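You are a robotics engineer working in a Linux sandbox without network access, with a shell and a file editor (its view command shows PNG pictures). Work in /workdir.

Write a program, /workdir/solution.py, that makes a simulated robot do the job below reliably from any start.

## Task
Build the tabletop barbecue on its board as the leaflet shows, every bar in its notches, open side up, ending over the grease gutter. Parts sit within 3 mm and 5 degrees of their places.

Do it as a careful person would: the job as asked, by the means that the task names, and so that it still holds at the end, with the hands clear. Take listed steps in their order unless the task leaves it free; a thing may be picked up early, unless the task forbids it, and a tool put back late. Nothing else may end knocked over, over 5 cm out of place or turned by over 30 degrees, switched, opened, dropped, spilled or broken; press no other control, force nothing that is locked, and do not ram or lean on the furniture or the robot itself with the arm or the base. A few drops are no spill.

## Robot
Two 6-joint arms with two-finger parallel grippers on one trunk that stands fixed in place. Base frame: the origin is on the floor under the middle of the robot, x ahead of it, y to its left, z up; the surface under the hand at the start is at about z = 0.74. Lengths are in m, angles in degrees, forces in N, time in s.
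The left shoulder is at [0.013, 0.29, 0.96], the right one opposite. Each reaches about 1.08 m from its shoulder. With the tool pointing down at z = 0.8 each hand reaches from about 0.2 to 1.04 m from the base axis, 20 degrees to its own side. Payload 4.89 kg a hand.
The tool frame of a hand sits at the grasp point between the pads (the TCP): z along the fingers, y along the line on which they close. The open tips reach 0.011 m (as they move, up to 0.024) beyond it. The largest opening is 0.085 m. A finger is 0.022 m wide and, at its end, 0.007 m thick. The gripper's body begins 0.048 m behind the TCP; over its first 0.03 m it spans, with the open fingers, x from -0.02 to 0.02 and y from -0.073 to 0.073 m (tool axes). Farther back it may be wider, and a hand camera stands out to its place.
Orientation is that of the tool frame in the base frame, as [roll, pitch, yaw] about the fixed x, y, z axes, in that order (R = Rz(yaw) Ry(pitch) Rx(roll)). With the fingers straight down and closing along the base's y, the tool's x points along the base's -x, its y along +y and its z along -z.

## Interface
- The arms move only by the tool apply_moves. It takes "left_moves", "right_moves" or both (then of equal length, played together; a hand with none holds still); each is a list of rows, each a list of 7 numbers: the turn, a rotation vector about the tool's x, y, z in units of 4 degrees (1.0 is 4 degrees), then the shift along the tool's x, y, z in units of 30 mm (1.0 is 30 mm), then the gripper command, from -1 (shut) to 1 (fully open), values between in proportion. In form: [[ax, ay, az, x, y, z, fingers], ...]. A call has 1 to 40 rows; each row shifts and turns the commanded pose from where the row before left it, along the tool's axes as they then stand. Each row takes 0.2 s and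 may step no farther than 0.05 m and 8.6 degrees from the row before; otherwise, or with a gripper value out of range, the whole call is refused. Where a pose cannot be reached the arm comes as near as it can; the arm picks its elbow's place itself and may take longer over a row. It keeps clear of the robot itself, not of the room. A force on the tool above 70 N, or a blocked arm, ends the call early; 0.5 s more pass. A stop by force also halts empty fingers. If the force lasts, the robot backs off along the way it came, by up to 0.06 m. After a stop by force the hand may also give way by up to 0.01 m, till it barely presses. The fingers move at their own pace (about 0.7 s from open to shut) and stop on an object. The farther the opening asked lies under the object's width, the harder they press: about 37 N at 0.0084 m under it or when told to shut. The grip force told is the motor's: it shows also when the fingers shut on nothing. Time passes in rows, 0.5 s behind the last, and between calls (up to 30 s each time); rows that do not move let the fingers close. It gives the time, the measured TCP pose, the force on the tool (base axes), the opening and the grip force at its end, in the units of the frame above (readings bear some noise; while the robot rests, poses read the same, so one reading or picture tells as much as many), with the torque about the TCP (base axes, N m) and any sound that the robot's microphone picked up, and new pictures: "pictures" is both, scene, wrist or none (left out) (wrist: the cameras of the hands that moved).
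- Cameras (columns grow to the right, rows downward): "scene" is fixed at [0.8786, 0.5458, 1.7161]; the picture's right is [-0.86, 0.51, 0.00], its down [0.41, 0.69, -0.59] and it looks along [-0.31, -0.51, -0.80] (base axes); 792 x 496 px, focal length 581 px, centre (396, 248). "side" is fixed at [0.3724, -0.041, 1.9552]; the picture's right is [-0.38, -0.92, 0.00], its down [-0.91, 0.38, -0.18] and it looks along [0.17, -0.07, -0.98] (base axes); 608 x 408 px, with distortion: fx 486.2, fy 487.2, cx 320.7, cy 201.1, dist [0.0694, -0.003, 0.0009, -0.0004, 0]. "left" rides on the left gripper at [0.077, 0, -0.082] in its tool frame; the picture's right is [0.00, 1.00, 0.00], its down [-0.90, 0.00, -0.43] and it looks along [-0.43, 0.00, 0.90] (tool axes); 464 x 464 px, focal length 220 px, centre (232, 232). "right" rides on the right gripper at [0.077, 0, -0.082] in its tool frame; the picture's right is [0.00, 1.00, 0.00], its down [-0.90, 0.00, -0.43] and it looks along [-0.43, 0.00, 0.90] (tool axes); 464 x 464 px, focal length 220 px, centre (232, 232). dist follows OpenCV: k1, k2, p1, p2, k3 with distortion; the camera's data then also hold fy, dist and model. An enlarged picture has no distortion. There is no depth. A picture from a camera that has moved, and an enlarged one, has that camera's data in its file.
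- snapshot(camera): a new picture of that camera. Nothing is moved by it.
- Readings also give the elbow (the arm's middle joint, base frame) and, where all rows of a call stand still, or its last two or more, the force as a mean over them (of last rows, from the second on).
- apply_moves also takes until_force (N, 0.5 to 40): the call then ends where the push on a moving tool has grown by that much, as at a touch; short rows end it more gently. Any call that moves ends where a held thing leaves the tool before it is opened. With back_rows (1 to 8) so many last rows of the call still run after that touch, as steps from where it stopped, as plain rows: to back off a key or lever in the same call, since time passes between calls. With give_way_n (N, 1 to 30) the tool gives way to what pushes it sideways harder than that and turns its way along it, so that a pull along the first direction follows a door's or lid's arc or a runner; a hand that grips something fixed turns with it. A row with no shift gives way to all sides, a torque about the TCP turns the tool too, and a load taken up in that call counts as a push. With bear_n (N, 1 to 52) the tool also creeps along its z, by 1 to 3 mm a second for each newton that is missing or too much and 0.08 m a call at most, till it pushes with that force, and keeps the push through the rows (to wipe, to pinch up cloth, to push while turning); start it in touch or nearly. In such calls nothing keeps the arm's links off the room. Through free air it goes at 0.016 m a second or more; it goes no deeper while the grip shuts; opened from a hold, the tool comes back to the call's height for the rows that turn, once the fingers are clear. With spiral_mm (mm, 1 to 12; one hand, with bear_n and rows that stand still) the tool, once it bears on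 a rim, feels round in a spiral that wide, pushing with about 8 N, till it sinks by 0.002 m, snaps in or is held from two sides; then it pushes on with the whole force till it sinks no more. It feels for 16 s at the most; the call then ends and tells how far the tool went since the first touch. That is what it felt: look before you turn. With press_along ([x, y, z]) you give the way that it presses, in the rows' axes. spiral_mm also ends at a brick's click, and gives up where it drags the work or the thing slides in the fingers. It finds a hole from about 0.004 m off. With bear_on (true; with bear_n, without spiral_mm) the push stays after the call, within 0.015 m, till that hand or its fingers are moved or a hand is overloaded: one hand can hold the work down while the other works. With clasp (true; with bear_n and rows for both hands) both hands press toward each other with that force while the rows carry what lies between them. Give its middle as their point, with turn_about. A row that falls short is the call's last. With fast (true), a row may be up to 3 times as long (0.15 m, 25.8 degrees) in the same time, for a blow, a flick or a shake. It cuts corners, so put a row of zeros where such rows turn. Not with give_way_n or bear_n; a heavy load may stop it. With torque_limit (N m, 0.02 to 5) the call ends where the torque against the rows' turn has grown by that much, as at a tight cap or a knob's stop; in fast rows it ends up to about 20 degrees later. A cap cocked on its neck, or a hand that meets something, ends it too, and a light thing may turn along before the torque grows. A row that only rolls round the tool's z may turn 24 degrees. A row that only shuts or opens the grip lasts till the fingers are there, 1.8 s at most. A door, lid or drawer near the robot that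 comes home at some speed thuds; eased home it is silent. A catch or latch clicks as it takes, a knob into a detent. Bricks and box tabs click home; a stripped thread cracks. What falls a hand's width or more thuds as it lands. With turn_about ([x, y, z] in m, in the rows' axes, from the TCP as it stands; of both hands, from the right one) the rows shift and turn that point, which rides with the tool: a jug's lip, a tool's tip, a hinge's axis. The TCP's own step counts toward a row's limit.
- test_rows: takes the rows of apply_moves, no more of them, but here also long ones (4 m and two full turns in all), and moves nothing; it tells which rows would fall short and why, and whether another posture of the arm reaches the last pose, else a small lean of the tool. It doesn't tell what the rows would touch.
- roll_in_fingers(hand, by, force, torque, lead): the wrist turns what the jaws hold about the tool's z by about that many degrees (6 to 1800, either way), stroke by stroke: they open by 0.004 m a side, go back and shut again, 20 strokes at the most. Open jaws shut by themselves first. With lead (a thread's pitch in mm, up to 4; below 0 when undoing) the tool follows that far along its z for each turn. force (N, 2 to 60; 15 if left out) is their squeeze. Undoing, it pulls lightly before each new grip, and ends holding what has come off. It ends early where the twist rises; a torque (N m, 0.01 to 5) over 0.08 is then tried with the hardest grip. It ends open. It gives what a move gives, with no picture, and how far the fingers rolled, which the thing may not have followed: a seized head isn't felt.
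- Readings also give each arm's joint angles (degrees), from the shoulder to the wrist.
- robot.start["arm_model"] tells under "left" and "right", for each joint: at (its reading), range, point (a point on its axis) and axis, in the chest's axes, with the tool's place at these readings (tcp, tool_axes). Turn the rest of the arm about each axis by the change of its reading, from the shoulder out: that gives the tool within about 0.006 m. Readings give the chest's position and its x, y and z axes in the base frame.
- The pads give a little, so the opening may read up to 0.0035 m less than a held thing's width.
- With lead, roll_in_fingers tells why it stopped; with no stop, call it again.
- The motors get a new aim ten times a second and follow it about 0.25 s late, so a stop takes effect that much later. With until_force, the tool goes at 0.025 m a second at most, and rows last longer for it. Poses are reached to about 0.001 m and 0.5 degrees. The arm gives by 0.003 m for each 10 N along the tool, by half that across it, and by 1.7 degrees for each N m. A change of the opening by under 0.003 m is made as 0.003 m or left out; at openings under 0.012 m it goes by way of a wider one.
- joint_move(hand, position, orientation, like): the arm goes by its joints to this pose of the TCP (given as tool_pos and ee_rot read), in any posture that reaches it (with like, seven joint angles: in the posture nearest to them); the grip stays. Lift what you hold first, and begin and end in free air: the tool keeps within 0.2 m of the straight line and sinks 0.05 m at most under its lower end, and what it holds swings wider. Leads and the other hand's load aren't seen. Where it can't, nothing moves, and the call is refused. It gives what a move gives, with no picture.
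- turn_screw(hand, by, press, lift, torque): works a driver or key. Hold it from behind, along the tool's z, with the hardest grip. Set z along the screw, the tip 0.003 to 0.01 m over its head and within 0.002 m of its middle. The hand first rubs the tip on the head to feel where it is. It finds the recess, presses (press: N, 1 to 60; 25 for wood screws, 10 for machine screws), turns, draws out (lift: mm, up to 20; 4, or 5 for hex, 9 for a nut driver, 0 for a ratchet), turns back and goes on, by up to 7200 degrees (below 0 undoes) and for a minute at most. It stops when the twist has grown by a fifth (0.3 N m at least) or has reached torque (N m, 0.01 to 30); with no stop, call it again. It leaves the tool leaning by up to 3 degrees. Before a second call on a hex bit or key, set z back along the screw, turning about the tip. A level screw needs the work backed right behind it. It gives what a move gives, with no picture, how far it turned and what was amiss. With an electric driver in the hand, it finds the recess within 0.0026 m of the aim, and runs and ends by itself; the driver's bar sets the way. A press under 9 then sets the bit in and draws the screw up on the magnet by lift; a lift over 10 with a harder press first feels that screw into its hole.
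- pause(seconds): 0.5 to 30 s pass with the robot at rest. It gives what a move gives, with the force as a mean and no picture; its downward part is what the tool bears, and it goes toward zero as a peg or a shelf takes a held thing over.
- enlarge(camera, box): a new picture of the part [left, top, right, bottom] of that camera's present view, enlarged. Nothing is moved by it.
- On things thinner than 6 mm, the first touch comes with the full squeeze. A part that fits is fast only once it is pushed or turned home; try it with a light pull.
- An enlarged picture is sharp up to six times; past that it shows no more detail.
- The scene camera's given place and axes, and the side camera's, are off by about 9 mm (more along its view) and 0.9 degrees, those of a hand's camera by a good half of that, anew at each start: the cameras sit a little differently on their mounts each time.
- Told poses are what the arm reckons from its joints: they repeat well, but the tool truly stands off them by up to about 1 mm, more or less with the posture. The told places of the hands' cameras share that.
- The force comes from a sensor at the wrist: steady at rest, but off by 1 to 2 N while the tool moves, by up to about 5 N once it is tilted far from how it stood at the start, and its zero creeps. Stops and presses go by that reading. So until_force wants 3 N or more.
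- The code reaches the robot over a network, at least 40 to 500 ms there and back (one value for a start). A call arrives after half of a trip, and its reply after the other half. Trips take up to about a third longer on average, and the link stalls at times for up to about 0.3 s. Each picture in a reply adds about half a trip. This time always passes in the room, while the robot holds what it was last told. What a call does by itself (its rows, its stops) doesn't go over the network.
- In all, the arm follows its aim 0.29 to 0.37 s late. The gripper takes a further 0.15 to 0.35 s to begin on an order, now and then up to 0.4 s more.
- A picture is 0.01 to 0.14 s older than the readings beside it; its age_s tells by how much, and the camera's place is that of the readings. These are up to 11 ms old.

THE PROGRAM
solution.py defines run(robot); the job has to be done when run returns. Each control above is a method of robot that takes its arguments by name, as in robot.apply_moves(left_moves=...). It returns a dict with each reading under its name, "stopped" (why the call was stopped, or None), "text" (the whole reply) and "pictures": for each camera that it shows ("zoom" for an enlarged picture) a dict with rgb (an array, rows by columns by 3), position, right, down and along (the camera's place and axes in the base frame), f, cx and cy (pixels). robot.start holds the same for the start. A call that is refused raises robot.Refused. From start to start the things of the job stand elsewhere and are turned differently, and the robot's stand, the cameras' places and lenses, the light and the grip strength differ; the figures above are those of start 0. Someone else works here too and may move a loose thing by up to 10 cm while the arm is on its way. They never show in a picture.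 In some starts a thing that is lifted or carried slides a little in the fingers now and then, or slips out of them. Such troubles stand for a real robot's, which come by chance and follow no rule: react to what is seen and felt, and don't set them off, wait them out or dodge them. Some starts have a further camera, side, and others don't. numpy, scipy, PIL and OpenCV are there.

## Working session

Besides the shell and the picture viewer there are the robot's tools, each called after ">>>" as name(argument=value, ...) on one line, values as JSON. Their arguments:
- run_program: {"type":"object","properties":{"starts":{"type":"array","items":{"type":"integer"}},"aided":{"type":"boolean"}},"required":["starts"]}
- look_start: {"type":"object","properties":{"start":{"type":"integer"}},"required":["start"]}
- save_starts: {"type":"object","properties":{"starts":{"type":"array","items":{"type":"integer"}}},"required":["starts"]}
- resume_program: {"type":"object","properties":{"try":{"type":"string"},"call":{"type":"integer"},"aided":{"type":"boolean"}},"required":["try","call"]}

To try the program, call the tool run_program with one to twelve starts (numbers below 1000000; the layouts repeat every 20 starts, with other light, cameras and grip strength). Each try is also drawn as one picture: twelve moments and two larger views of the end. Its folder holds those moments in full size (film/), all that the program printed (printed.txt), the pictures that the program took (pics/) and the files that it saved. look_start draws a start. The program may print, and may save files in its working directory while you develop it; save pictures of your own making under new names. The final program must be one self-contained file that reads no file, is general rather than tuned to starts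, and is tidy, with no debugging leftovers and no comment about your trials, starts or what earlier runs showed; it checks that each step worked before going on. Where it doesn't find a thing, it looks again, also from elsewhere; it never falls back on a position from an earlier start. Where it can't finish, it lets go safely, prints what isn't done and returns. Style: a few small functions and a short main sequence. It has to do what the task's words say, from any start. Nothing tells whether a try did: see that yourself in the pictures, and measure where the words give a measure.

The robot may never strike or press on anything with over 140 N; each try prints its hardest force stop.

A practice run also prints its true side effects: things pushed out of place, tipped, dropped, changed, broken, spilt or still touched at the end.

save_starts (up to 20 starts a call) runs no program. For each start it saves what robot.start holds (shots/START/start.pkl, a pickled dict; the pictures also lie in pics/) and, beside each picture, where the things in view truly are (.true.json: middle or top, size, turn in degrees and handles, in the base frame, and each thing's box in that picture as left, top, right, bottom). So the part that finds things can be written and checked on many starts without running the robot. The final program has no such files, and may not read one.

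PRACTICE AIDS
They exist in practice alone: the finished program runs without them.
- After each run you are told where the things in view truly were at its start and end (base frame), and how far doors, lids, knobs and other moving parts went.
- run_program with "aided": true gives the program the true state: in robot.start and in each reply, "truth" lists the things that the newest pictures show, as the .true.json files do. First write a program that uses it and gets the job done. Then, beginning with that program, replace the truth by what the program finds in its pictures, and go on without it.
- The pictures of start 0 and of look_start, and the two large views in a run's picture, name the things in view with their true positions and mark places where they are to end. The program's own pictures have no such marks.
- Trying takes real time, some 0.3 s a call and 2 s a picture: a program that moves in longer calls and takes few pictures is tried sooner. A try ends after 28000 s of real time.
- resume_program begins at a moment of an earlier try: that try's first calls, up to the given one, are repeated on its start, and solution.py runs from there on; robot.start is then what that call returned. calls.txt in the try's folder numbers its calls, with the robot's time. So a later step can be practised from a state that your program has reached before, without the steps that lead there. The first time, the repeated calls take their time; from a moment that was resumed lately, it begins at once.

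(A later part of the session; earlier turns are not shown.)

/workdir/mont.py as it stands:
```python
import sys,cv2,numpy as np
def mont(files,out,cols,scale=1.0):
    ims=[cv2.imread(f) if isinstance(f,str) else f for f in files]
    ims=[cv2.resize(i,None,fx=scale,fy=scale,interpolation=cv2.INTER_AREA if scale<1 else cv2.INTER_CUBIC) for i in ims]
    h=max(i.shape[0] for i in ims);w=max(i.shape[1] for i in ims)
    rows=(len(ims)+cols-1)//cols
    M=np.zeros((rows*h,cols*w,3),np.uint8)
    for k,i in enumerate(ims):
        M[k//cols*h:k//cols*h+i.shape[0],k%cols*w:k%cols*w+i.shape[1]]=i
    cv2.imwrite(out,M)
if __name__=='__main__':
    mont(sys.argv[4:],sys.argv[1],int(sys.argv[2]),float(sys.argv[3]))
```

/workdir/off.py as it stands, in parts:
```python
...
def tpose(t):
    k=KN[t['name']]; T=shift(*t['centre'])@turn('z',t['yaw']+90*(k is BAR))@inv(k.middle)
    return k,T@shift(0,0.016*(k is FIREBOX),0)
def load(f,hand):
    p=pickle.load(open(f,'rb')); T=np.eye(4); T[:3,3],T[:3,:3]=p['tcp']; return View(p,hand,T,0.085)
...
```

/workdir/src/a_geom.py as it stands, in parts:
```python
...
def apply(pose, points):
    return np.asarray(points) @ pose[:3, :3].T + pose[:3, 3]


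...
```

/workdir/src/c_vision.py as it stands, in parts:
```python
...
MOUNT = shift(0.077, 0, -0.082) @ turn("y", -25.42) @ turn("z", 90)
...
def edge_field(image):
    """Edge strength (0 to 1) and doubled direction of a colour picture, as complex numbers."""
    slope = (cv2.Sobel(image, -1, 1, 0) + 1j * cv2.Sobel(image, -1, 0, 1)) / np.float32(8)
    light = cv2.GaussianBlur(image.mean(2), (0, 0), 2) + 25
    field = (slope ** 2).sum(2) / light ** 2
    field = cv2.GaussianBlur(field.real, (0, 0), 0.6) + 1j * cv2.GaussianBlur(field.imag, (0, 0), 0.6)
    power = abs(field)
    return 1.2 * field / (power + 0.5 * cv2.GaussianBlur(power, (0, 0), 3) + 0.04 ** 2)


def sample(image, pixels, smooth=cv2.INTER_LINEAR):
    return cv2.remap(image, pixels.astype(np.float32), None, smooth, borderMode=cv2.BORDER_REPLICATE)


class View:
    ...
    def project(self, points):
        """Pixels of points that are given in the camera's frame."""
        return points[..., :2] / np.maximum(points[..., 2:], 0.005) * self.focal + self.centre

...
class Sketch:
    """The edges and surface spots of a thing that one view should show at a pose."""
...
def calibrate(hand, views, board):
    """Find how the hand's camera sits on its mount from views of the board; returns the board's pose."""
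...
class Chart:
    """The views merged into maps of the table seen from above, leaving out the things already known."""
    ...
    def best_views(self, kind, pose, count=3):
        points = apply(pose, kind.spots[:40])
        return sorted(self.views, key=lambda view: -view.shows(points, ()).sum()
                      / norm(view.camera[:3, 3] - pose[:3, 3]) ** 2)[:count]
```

View /workdir/v/t37.png

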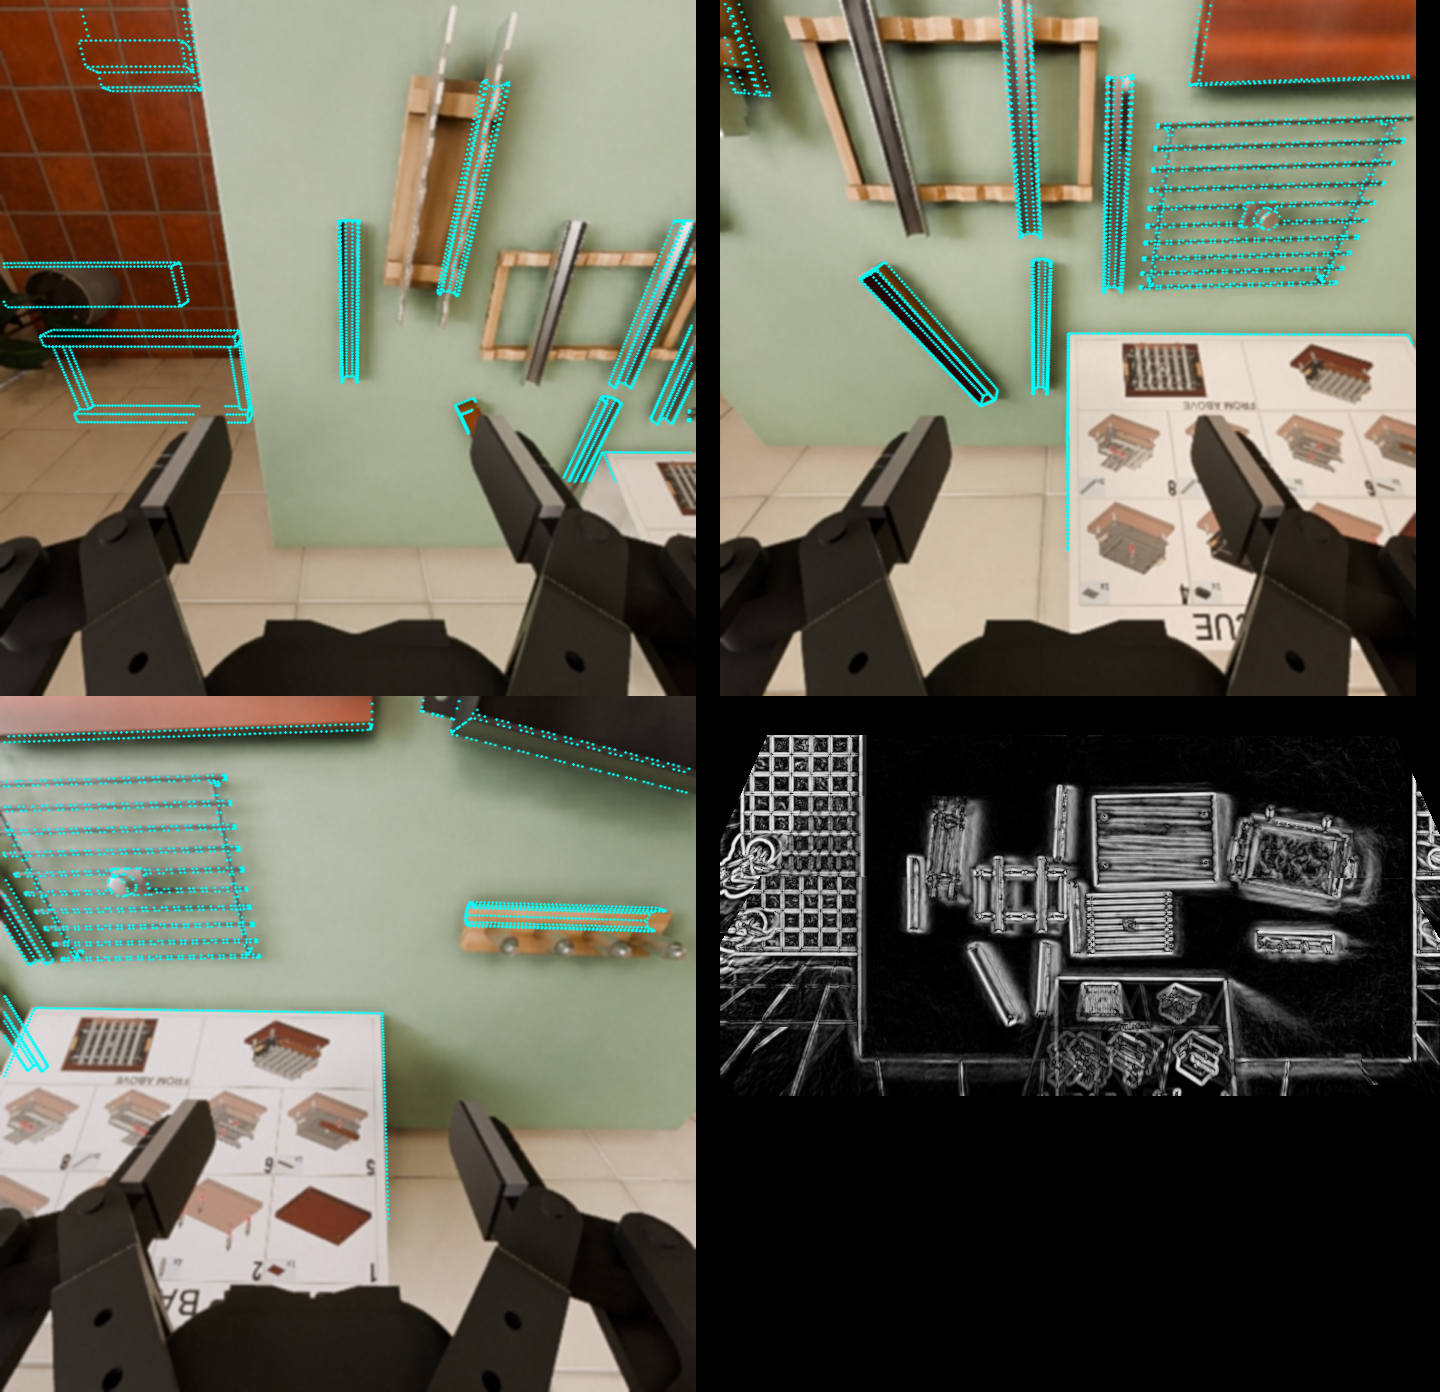

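```bash
cd /workdir; python3 - <<'E'
s=open('/workdir/src/c_vision.py').read()
a=s.index("    slope = (cv2.Sobel"); b=s.index("def sample")
s=s[:a]+'''    detail = image - cv2.GaussianBlur(image, (0, 0), 4)
    slope = (cv2.Sobel(detail, -1, 1, 0) + 1j * cv2.Sobel(detail, -1, 0, 1)) / np.float32(8)
    plain = (cv2.Sobel(image, -1, 1, 0) + 1j * cv2.Sobel(image, -1, 0, 1)) / np.float32(8)
    light = cv2.GaussianBlur(image.mean(2), (0, 0), 2) + 25
    power = np.maximum((slope * plain.conj()).real.sum(2), 0) / light ** 2
    field = (plain ** 2).sum(2)
    field = cv2.GaussianBlur(field.real, (0, 0), 0.6) + 1j * cv2.GaussianBlur(field.imag, (0, 0), 0.6)
    return field / (abs(field) + 1e-6) * 1.3 * power / (power + 0.8 * cv2.GaussianBlur(power, (0, 0), 2.5) + 0.04 ** 2)


'''+s[b:]
open('/workdir/src/c_vision.py','w').write(s)
E
cat > t2.py <<'E'
from off import *
def extra(truth):
    L=[T for k,T in truth if k is LEG]; R=[T for k,T in truth if k is RAIL]
    a=L[0].copy(); a[:3,3]=np.mean([T[:3,3] for T in L],0); a[2,3]=TABLE
    b=R[0].copy(); b[:3,3]=np.mean([T[:3,3] for T in R],0); b[2,3]=TABLE
    return truth+[(HOLDER,a),(STAND,b)]
def setup(s):
    d=f'runs/005_start{s}/'; truth=extra([tpose(t) for t in pickle.load(open(d+'truth.pkl','rb'))])
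    H={h:types.SimpleNamespace(mount=MOUNT) for h in ('left','right')}
    S={h:[load(d+f's_{h}{i}.pkl',H[h]) for i in range(8)] for h in H}
    b=truth[0][1]
    for h in H:
        vs=[load(d+f'c_{h}{i}.pkl',H[h]) for i in range(3)]+Chart(S[h]).best_views(BOARD,b)
        calibrate(H[h],vs,b)
    return truth,S['left']+S['right']
STARTS=[21,23,25,27,29,30,31,32,35,36,37,39]
if __name__=='__main__':
  for s in STARTS:
    truth,V=setup(s); ch=Chart(V); row=[]
    for kind in (FIREBOX,BAR,STAND,HOLDER,GUTTER,BOARD):
        C=[]
        for k,T in truth:
            if k is not kind: continue
            for v in ch.best_views(k,T):
                sk=Sketch(v,k,T,[t for t in truth if t[1] is not T]); px=v.project(apply(inv(v.camera)@T,sk.spots))
                if not len(px): continue
                L=np.log(v.image+8); g=(abs(v.tint)<0.04)&(v.image[...,1]>70); L=L-np.median(L[g],0); c=sample(L,px[None])[0]
                C.append(np.c_[c[:,0]-c[:,1],c[:,0]-c[:,2]])
        C=np.vstack(C); q=(np.percentile(C,[10,90],axis=0)*100).round().astype(int); row.append(f'{kind.name[:9]} {q[0,0]}..{q[1,0]}/{q[0,1]}..{q[1,1]}')
    print(s,' | '.join(row))
E
python3 t2.py
```

```text
21 firebox -9223372036854775808..-9223372036854775808/-9223372036854775808..-9223372036854775808 | grill bar 10..21/3..25 | rail stan 25..49/39..127 | leg holde -9223372036854775808..-9223372036854775808/-9223372036854775808..-9223372036854775808 | grease gu 65..97/124..263 | board 45..80/44..131
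23 firebox 16..24/11..32 | grill bar 11..22/0..30 | rail stan 29..47/46..118 | leg holde 27..40/40..88 | grease gu 47..98/68..257 | board 54..79/63..135
25 firebox 16..29/16..52 | grill bar -9223372036854775808..-9223372036854775808/-9223372036854775808..-9223372036854775808 | rail stan -9223372036854775808..-9223372036854775808/-9223372036854775808..-9223372036854775808 | leg holde 25..40/31..87 | grease gu -9223372036854775808..-9223372036854775808/-9223372036854775808..-9223372036854775808 | board -9223372036854775808..-9223372036854775808/-9223372036854775808..-9223372036854775808
27 firebox 18..25/16..34 | grill bar 11..22/4..28 | rail stan 26..47/41..116 | leg holde 26..41/34..86 | grease gu 30..96/42..250 | board 50..78/59..128
29 firebox 18..25/11..30 | grill bar 11..21/2..24 | rail stan 31..52/50..121 | leg holde 33..46/51..97 | grease gu 66..96/120..261 | board 46..82/44..127
30 firebox 20..27/12..37 | grill bar 13..23/1..27 | rail stan 27..54/40..131 | leg holde 33..47/55..111 | grease gu 60..116/84..218 | board 57..83/65..153
31 firebox 19..27/11..37 | grill bar 11..24/-5..31 | rail stan 30..54/45..138 | leg holde 31..47/45..103 | grease gu 52..95/83..248 | board 62..85/81..148
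32 firebox 19..27/14..35 | grill bar 13..24/6..33 | rail stan 30..52/50..129 | leg holde 31..44/44..95 | grease gu 57..102/81..239 | board 43..87/42..150
35 firebox 14..21/12..37 | grill bar 8..19/0..27 | rail stan 22..47/34..123 | leg holde 24..38/31..81 | grease gu 44..93/72..255 | board 33..77/29..118
36 firebox 18..26/12..34 | grill bar 11..23/5..32 | rail stan 28..51/41..136 | leg holde 31..45/44..102 | grease gu 60..103/119..264 | board 54..83/62..142
37 firebox 18..28/14..39 | grill bar 8..22/3..32 | rail stan 23..46/35..119 | leg holde 26..43/36..97 | grease gu 58..116/133..286 | board 46..77/50..124
39 firebox 18..26/13..37 | grill bar 10..21/6..36 | rail stan 29..48/51..123 | leg holde 26..39/35..84 | grease gu 45..91/67..264 | board 38..74/39..124
numpy/_core/fromnumeric.py:3860: RuntimeWarning: Mean of empty slice.
  return _methods._mean(a, axis=axis, dtype=dtype,
numpy/_core/_methods.py:136: RuntimeWarning: invalid value encountered in divide
  ret = um.true_divide(
/workdir/t2.py:29: RuntimeWarning: invalid value encountered in cast
  C=np.vstack(C); q=(np.percentile(C,[10,90],axis=0)*100).round().astype(int); row.append(f'{kind.name[:9]} {q[0,0]}..{q[1,0]}/{q[0,1]}..{q[1,1]}')
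```

```bash
cd /workdir && ls && cat src/a_geom.py src/b_parts.py
```

```text
corr0.pkl
lib0.py
m1.py
m2.py
m3.py
m4.py
meas.py
mont.py
off.py
pics
runs
shots
solution.py
src
start0
summ.py
summ2.py
t1.py
t2.py
v
import functools

import cv2
import numpy as np
from scipy import fft
from scipy.spatial.transform import Rotation

MM = 0.001
TABLE = 0.74
UP = np.array([0.0, 0.0, 1.0])


# ---------------------------------------------------------------- poses (4 x 4 matrices)

def shift(x=0.0, y=0.0, z=0.0):
    pose = np.eye(4)
    pose[:3, 3] = x, y, z
    return pose


def turn(axis, degrees):
    pose = np.eye(4)
    pose[:3, :3] = Rotation.from_euler(axis, degrees, degrees=True).as_matrix()
    return pose


def twist(step):
    """The pose (or poses) for a shift (m) followed by a rotation vector (rad)."""
    pose = np.tile(np.eye(4), (*step.shape[:-1], 1, 1))
    pose[..., :3, 3], pose[..., :3, :3] = step[..., :3], Rotation.from_rotvec(step[..., 3:]).as_matrix()
    return pose


inv = np.linalg.inv
norm = np.linalg.norm


def unit(v):
    return v / (norm(v, axis=-1, keepdims=True) + 1e-12)


def apply(pose, points):
    return np.asarray(points) @ pose[:3, :3].T + pose[:3, 3]


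def heading(pose):
    return np.degrees(np.arctan2(pose[1, 0], pose[0, 0]))


def lean(pose):
    return np.degrees(np.arccos(np.clip(pose[2, 2], -1, 1)))


def apart(a, b):
    """Distance (m) and angle (degrees) between two poses."""
    cosine = (np.trace(a[:3, :3].T @ b[:3, :3]) - 1) / 2
    return norm(a[:3, 3] - b[:3, 3]), np.degrees(np.arccos(np.clip(cosine, -1, 1)))


# ---------------------------------------------------------------- solids (drawn in mm)

def loft(rings):
    """Faces of the solid that joins a row of rings, wound so that they face outward."""
    rings = np.asarray(rings, float) * MM
    faces = [rings[0][::-1], rings[-1]]
    for a, b in zip(rings, rings[1:]):
        faces += [np.array([a[i - 1], a[i], b[i], b[i - 1]]) for i in range(len(a))]
    volume = sum(face[0] @ np.cross(face, np.roll(face, -1, 0)).sum(0) for face in faces)
    return faces if volume > 0 else [face[::-1] for face in faces]


def prism(outline, axis, start, end):
    return loft([np.insert(np.array(outline, float), axis, at, 1) for at in (start, end)])


def block(x0, x1, y0, y1, z0, z1):
    return prism([(x0, y0), (x1, y0), (x1, y1), (x0, y1)], 2, z0, z1)


def turned(steps, axis=2, centre=(0, 0), sides=20):
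    """A round solid from (radius, place along the axis) pairs."""
    angles = np.arange(sides) * 2 * np.pi / sides
    circle = np.c_[np.cos(angles), np.sin(angles)]
    return loft([np.insert(circle * radius + centre, axis, at, 1) for radius, at in steps])


def tray(half_x, half_y, height, wall):
    corners = np.array([(-1, -1), (1, -1), (1, 1), (-1, 1)])
    return loft([np.insert(corners * np.array([half_x - inset, half_y - inset], float), 2, z, 1)
                 for inset, z in ((0, 0), (0, height), (wall, height), (wall, wall))])


class Shape:
    """Points along the edges of a solid, and its triangles for hiding what lies behind it."""

    def __init__(self, faces, spacing=4 * MM):
        normals = [unit(np.cross(face, np.roll(face, -1, 0)).sum(0)) for face in faces]
        edges = {}
        for face, normal in zip(faces, normals):
            corners = [tuple(corner) for corner in face.round(7)]
            for ends in zip(corners, corners[1:] + corners[:1]):
                edges.setdefault(tuple(sorted(ends)), []).append(normal)
        rows, lengths = [], []
        for ends, sides in edges.items():
            a, b = np.array(ends)
            count = int(norm(b - a) / spacing) + 1
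            rows += [(a + (b - a) * (i + 0.5) / count, unit(b - a), *sides[:2]) for i in range(count)]
            lengths += [norm(b - a) / count] * count
        self.points, self.tangents, self.side_a, self.side_b = np.array(rows).transpose(1, 0, 2)
        self.lengths = np.array(lengths)
        self.sharp = (self.side_a * self.side_b).sum(1) < 0.85
        fans = [(f[0], f[i], f[i + 1], n) for f, n in zip(faces, normals) for i in range(1, len(f) - 1)]
        self.triangles, self.normals = np.array(fans)[:, :3], np.array(fans)[:, 3]
        self.corners = np.unique(np.vstack(faces), axis=0)

    def hides(self, eye, points, slack=0.002):
        """Which points lie behind the solid as seen from eye (both in the solid's frame)."""
        cones = self.triangles - eye
        volumes = np.linalg.det(cones)
        front = ((cones[:, 0] * self.normals).sum(1) < 0) & (abs(volumes) > 1e-13)
        weights = ((points - eye) @ inv(cones[front]).transpose(2, 1, 0)).astype(np.float32)
        behind = (weights.min(0) > 0) & (weights.sum(0) > 1 + slack)
        return behind @ -np.sign(volumes[front]) > 0.5

    def outline(self, eye, most):
        """Indices of up to most edge points that face eye as a crease or a contour."""
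        rays = eye - self.points
        a, b = (rays * self.side_a).sum(1) > 0, (rays * self.side_b).sum(1) > 0
        index = np.flatnonzero((a != b) | (a & self.sharp))
        return index[np.linspace(0, len(index) - 1, min(most, len(index))).astype(int)]


# ---------------------------------------------------------------- the parts

class Kind(Shape):
    """A kind of thing. Its origin is the middle of its underside and x runs along its length.

    tint: how much redder than the table it looks; level: height (mm) of its clearest edges;
    twins: the turns that leave it looking the same.
    """

    def __init__(self, name, faces, tint, level, twins=(np.eye(4), turn("z", 180))):
        super().__init__(faces)
        self.name, self.tint, self.level, self.twins = name, tint, level * MM, twins
        self.low, self.high = self.corners.min(0), self.corners.max(0)
        self.middle = shift(z=self.high[2] / 2)
        random = np.random.default_rng(0)
        a, b, c = self.triangles.transpose(1, 0, 2)
        areas = np.maximum((np.cross(b - a, c - a) * self.normals).sum(1), 0)
        picks = random.choice(len(areas), 600, p=areas / areas.sum())
        spots = (random.dirichlet((1, 1, 1), 600)[:, :, None] * self.triangles[picks]).sum(1)
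        solid = self.hides(np.array([0.1, 0.2, 9.0]), spots - 0.3 * MM * self.normals[picks], 1e-6)
        solid &= self.hides(np.array([0.1, 9.0, 0.2]), spots - 0.3 * MM * self.normals[picks], 1e-6)
        self.spots, self.spot_normals = spots[solid], self.normals[picks][solid]
        along = abs(self.tangents).argmax(1)
        self.rarity = np.bincount(along, self.lengths, 3)[along] ** -0.5


HOLES = [(x, y) for x in (-126, 126) for y in (-60, 60)]
NOTCHES = [-90, -54, -18, 18, 54, 90]


def board_faces():
    faces = block(-149.7, 149.7, -109.7, 109.7, 0, 24)
    for hole in HOLES:
        faces += turned([(5.6, 23.9), (5.6, 24)], centre=hole, sides=12)
    return faces


def firebox_faces():
    faces = tray(112, 82, 58, 2)
    hook = [(-82, 23), (-114, 23), (-114, 34), (-111, 34), (-111, 26), (-82, 26)]
    for side in (-1, 1):
        faces += block(side * 112, side * 138, -74, 74, 0, 2)
        faces += prism(hook, 0, side * 70 - 6, side * 70 + 6)
        faces += turned([(8, -28), (8, 28)], 1, (side * 140, 36), 16)
    for hole in HOLES:
        faces += turned([(6, 1.9), (6, 2)], centre=hole, sides=12)
    return faces


def grate_faces():
    faces = block(-14, 14, -11, 11, 15, 16.5) + turned([(8, 24), (8, 38)])
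    for i in range(10):
        faces += turned([(1.5, -105), (1.5, 105)], 0, ((i - 4.5) * 16.25, 15), 12)
    for x in (-93, 93):
        faces += turned([(1.5, -72), (1.5, 72)], 1, (x, 12), 12)
        for y in (-70, 70):
            faces += block(x - 1.2, x + 1.2, y - 1.2, y + 1.2, 0, 11)
    return faces


def rail_faces():
    half = [(105, 0), (109, 4), (109, 8.5), (122, 8.5), (122, 34)]
    for x in NOTCHES[:2:-1]:
        half += [(x + 11.5, 34), (x + 4.7, 27), (x - 4.7, 27), (x - 11.5, 34)]
    return prism(half + [(-x, z) for x, z in half[::-1]], 1, -2, 2)


def bar_faces():
    half = [(4, 0), (10, 6), (10, 16), (8.8, 16), (8.8, 6.5), (3.5, 1.2)]
    return prism(half + [(-y, z) for y, z in half[::-1]], 0, -92, 92)


def leg_faces():
    return turned([(3.4, 0), (5, 2.5), (5, 12), (8, 12), (8, 54), (5, 54), (5, 63.5), (3.4, 66)], sides=24)


def rack_faces():
    faces = []
    for side in (-1, 1):
        faces += block(side * 48, side * 61, -111, 111, 0, 18) + block(-48, 48, side * 99, side * 111, 0, 8)
    return faces


def stand_faces():
    return block(-88, 88, -40, 40, 0, 12) + block(-78, -62, -40, 40, 12, 26) + block(62, 78, -40, 40, 12, 26)


STEEL, WOOD, RED, ANY = (0.1, 0.5), (0.25, 0.9), (0.5, 9), (-9, 9)
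BOARD = Kind("board", board_faces(), (0.35, 9), 24)
LEG = Kind("leg", leg_faces(), ANY, 60)
FIREBOX = Kind("firebox", firebox_faces(), (0.04, 0.45), 58, [np.eye(4)])
GRATE = Kind("coal grate", grate_faces(), ANY, 15)
GUTTER = Kind("grease gutter", tray(106, 12.5, 20, 1.2), RED, 16)
RAIL = Kind("notched rail", rail_faces(), ANY, 32)
BAR = Kind("grill bar", bar_faces(), STEEL, 12)
HOLDER = Kind("leg holder", block(-94.7, 94.7, -21.6, 21.6, 0, 20), WOOD, 20)
STAND = Kind("rail stand", stand_faces(), WOOD, 14)
RACK = Kind("bar rack", rack_faces(), WOOD, 14)
LEAFLET = Kind("leaflet", prism([(0, 0), (0, 3), (154, 262), (200, 0)], 1, -212, 212), (0.07, 0.4), 3, [np.eye(4)])


def tip_reach(opening):
    """How far the fingertips stand beyond the TCP at an opening."""
    return np.sqrt(0.05715 ** 2 - (opening / 2 - 0.0048) ** 2) - 0.0325


def hand_boxes(opening):
    """The gripper and its camera as boxes (x0, x1, y0, y1, z0, z1 in mm, tool frame)."""
    half, tip = opening / MM / 2, tip_reach(opening) / MM
    boxes = [(-20, 20, -60 - half / 3, 60 + half / 3, -100, -46), (-60, 100, -42, 42, -150, -84)]
    for side in (-1, 1):
        for wide, inner, outer, top, end in ((11, 0, 7, 38, 0), (7.5, 7, 13.5, 38, 6), (15, 0, 36, 72, 37),
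                                             (18, 36, 46 - half / 3, 72, 46)):
            boxes.append((-wide, wide, *sorted((side * (half + inner), side * (half + outer))), tip - top, tip - end))
    return np.array(boxes)


@functools.lru_cache(None)
def hand_shape(opening_mm):
    """What of the gripper can hide things from its own camera."""
    boxes = np.delete(hand_boxes(opening_mm * MM), 1, 0) + np.array([-1.5, 1.5, -0.1, 0.1, -1.5, 1.5])
    return Shape([face for box in boxes for face in block(*box)], spacing=1)
```

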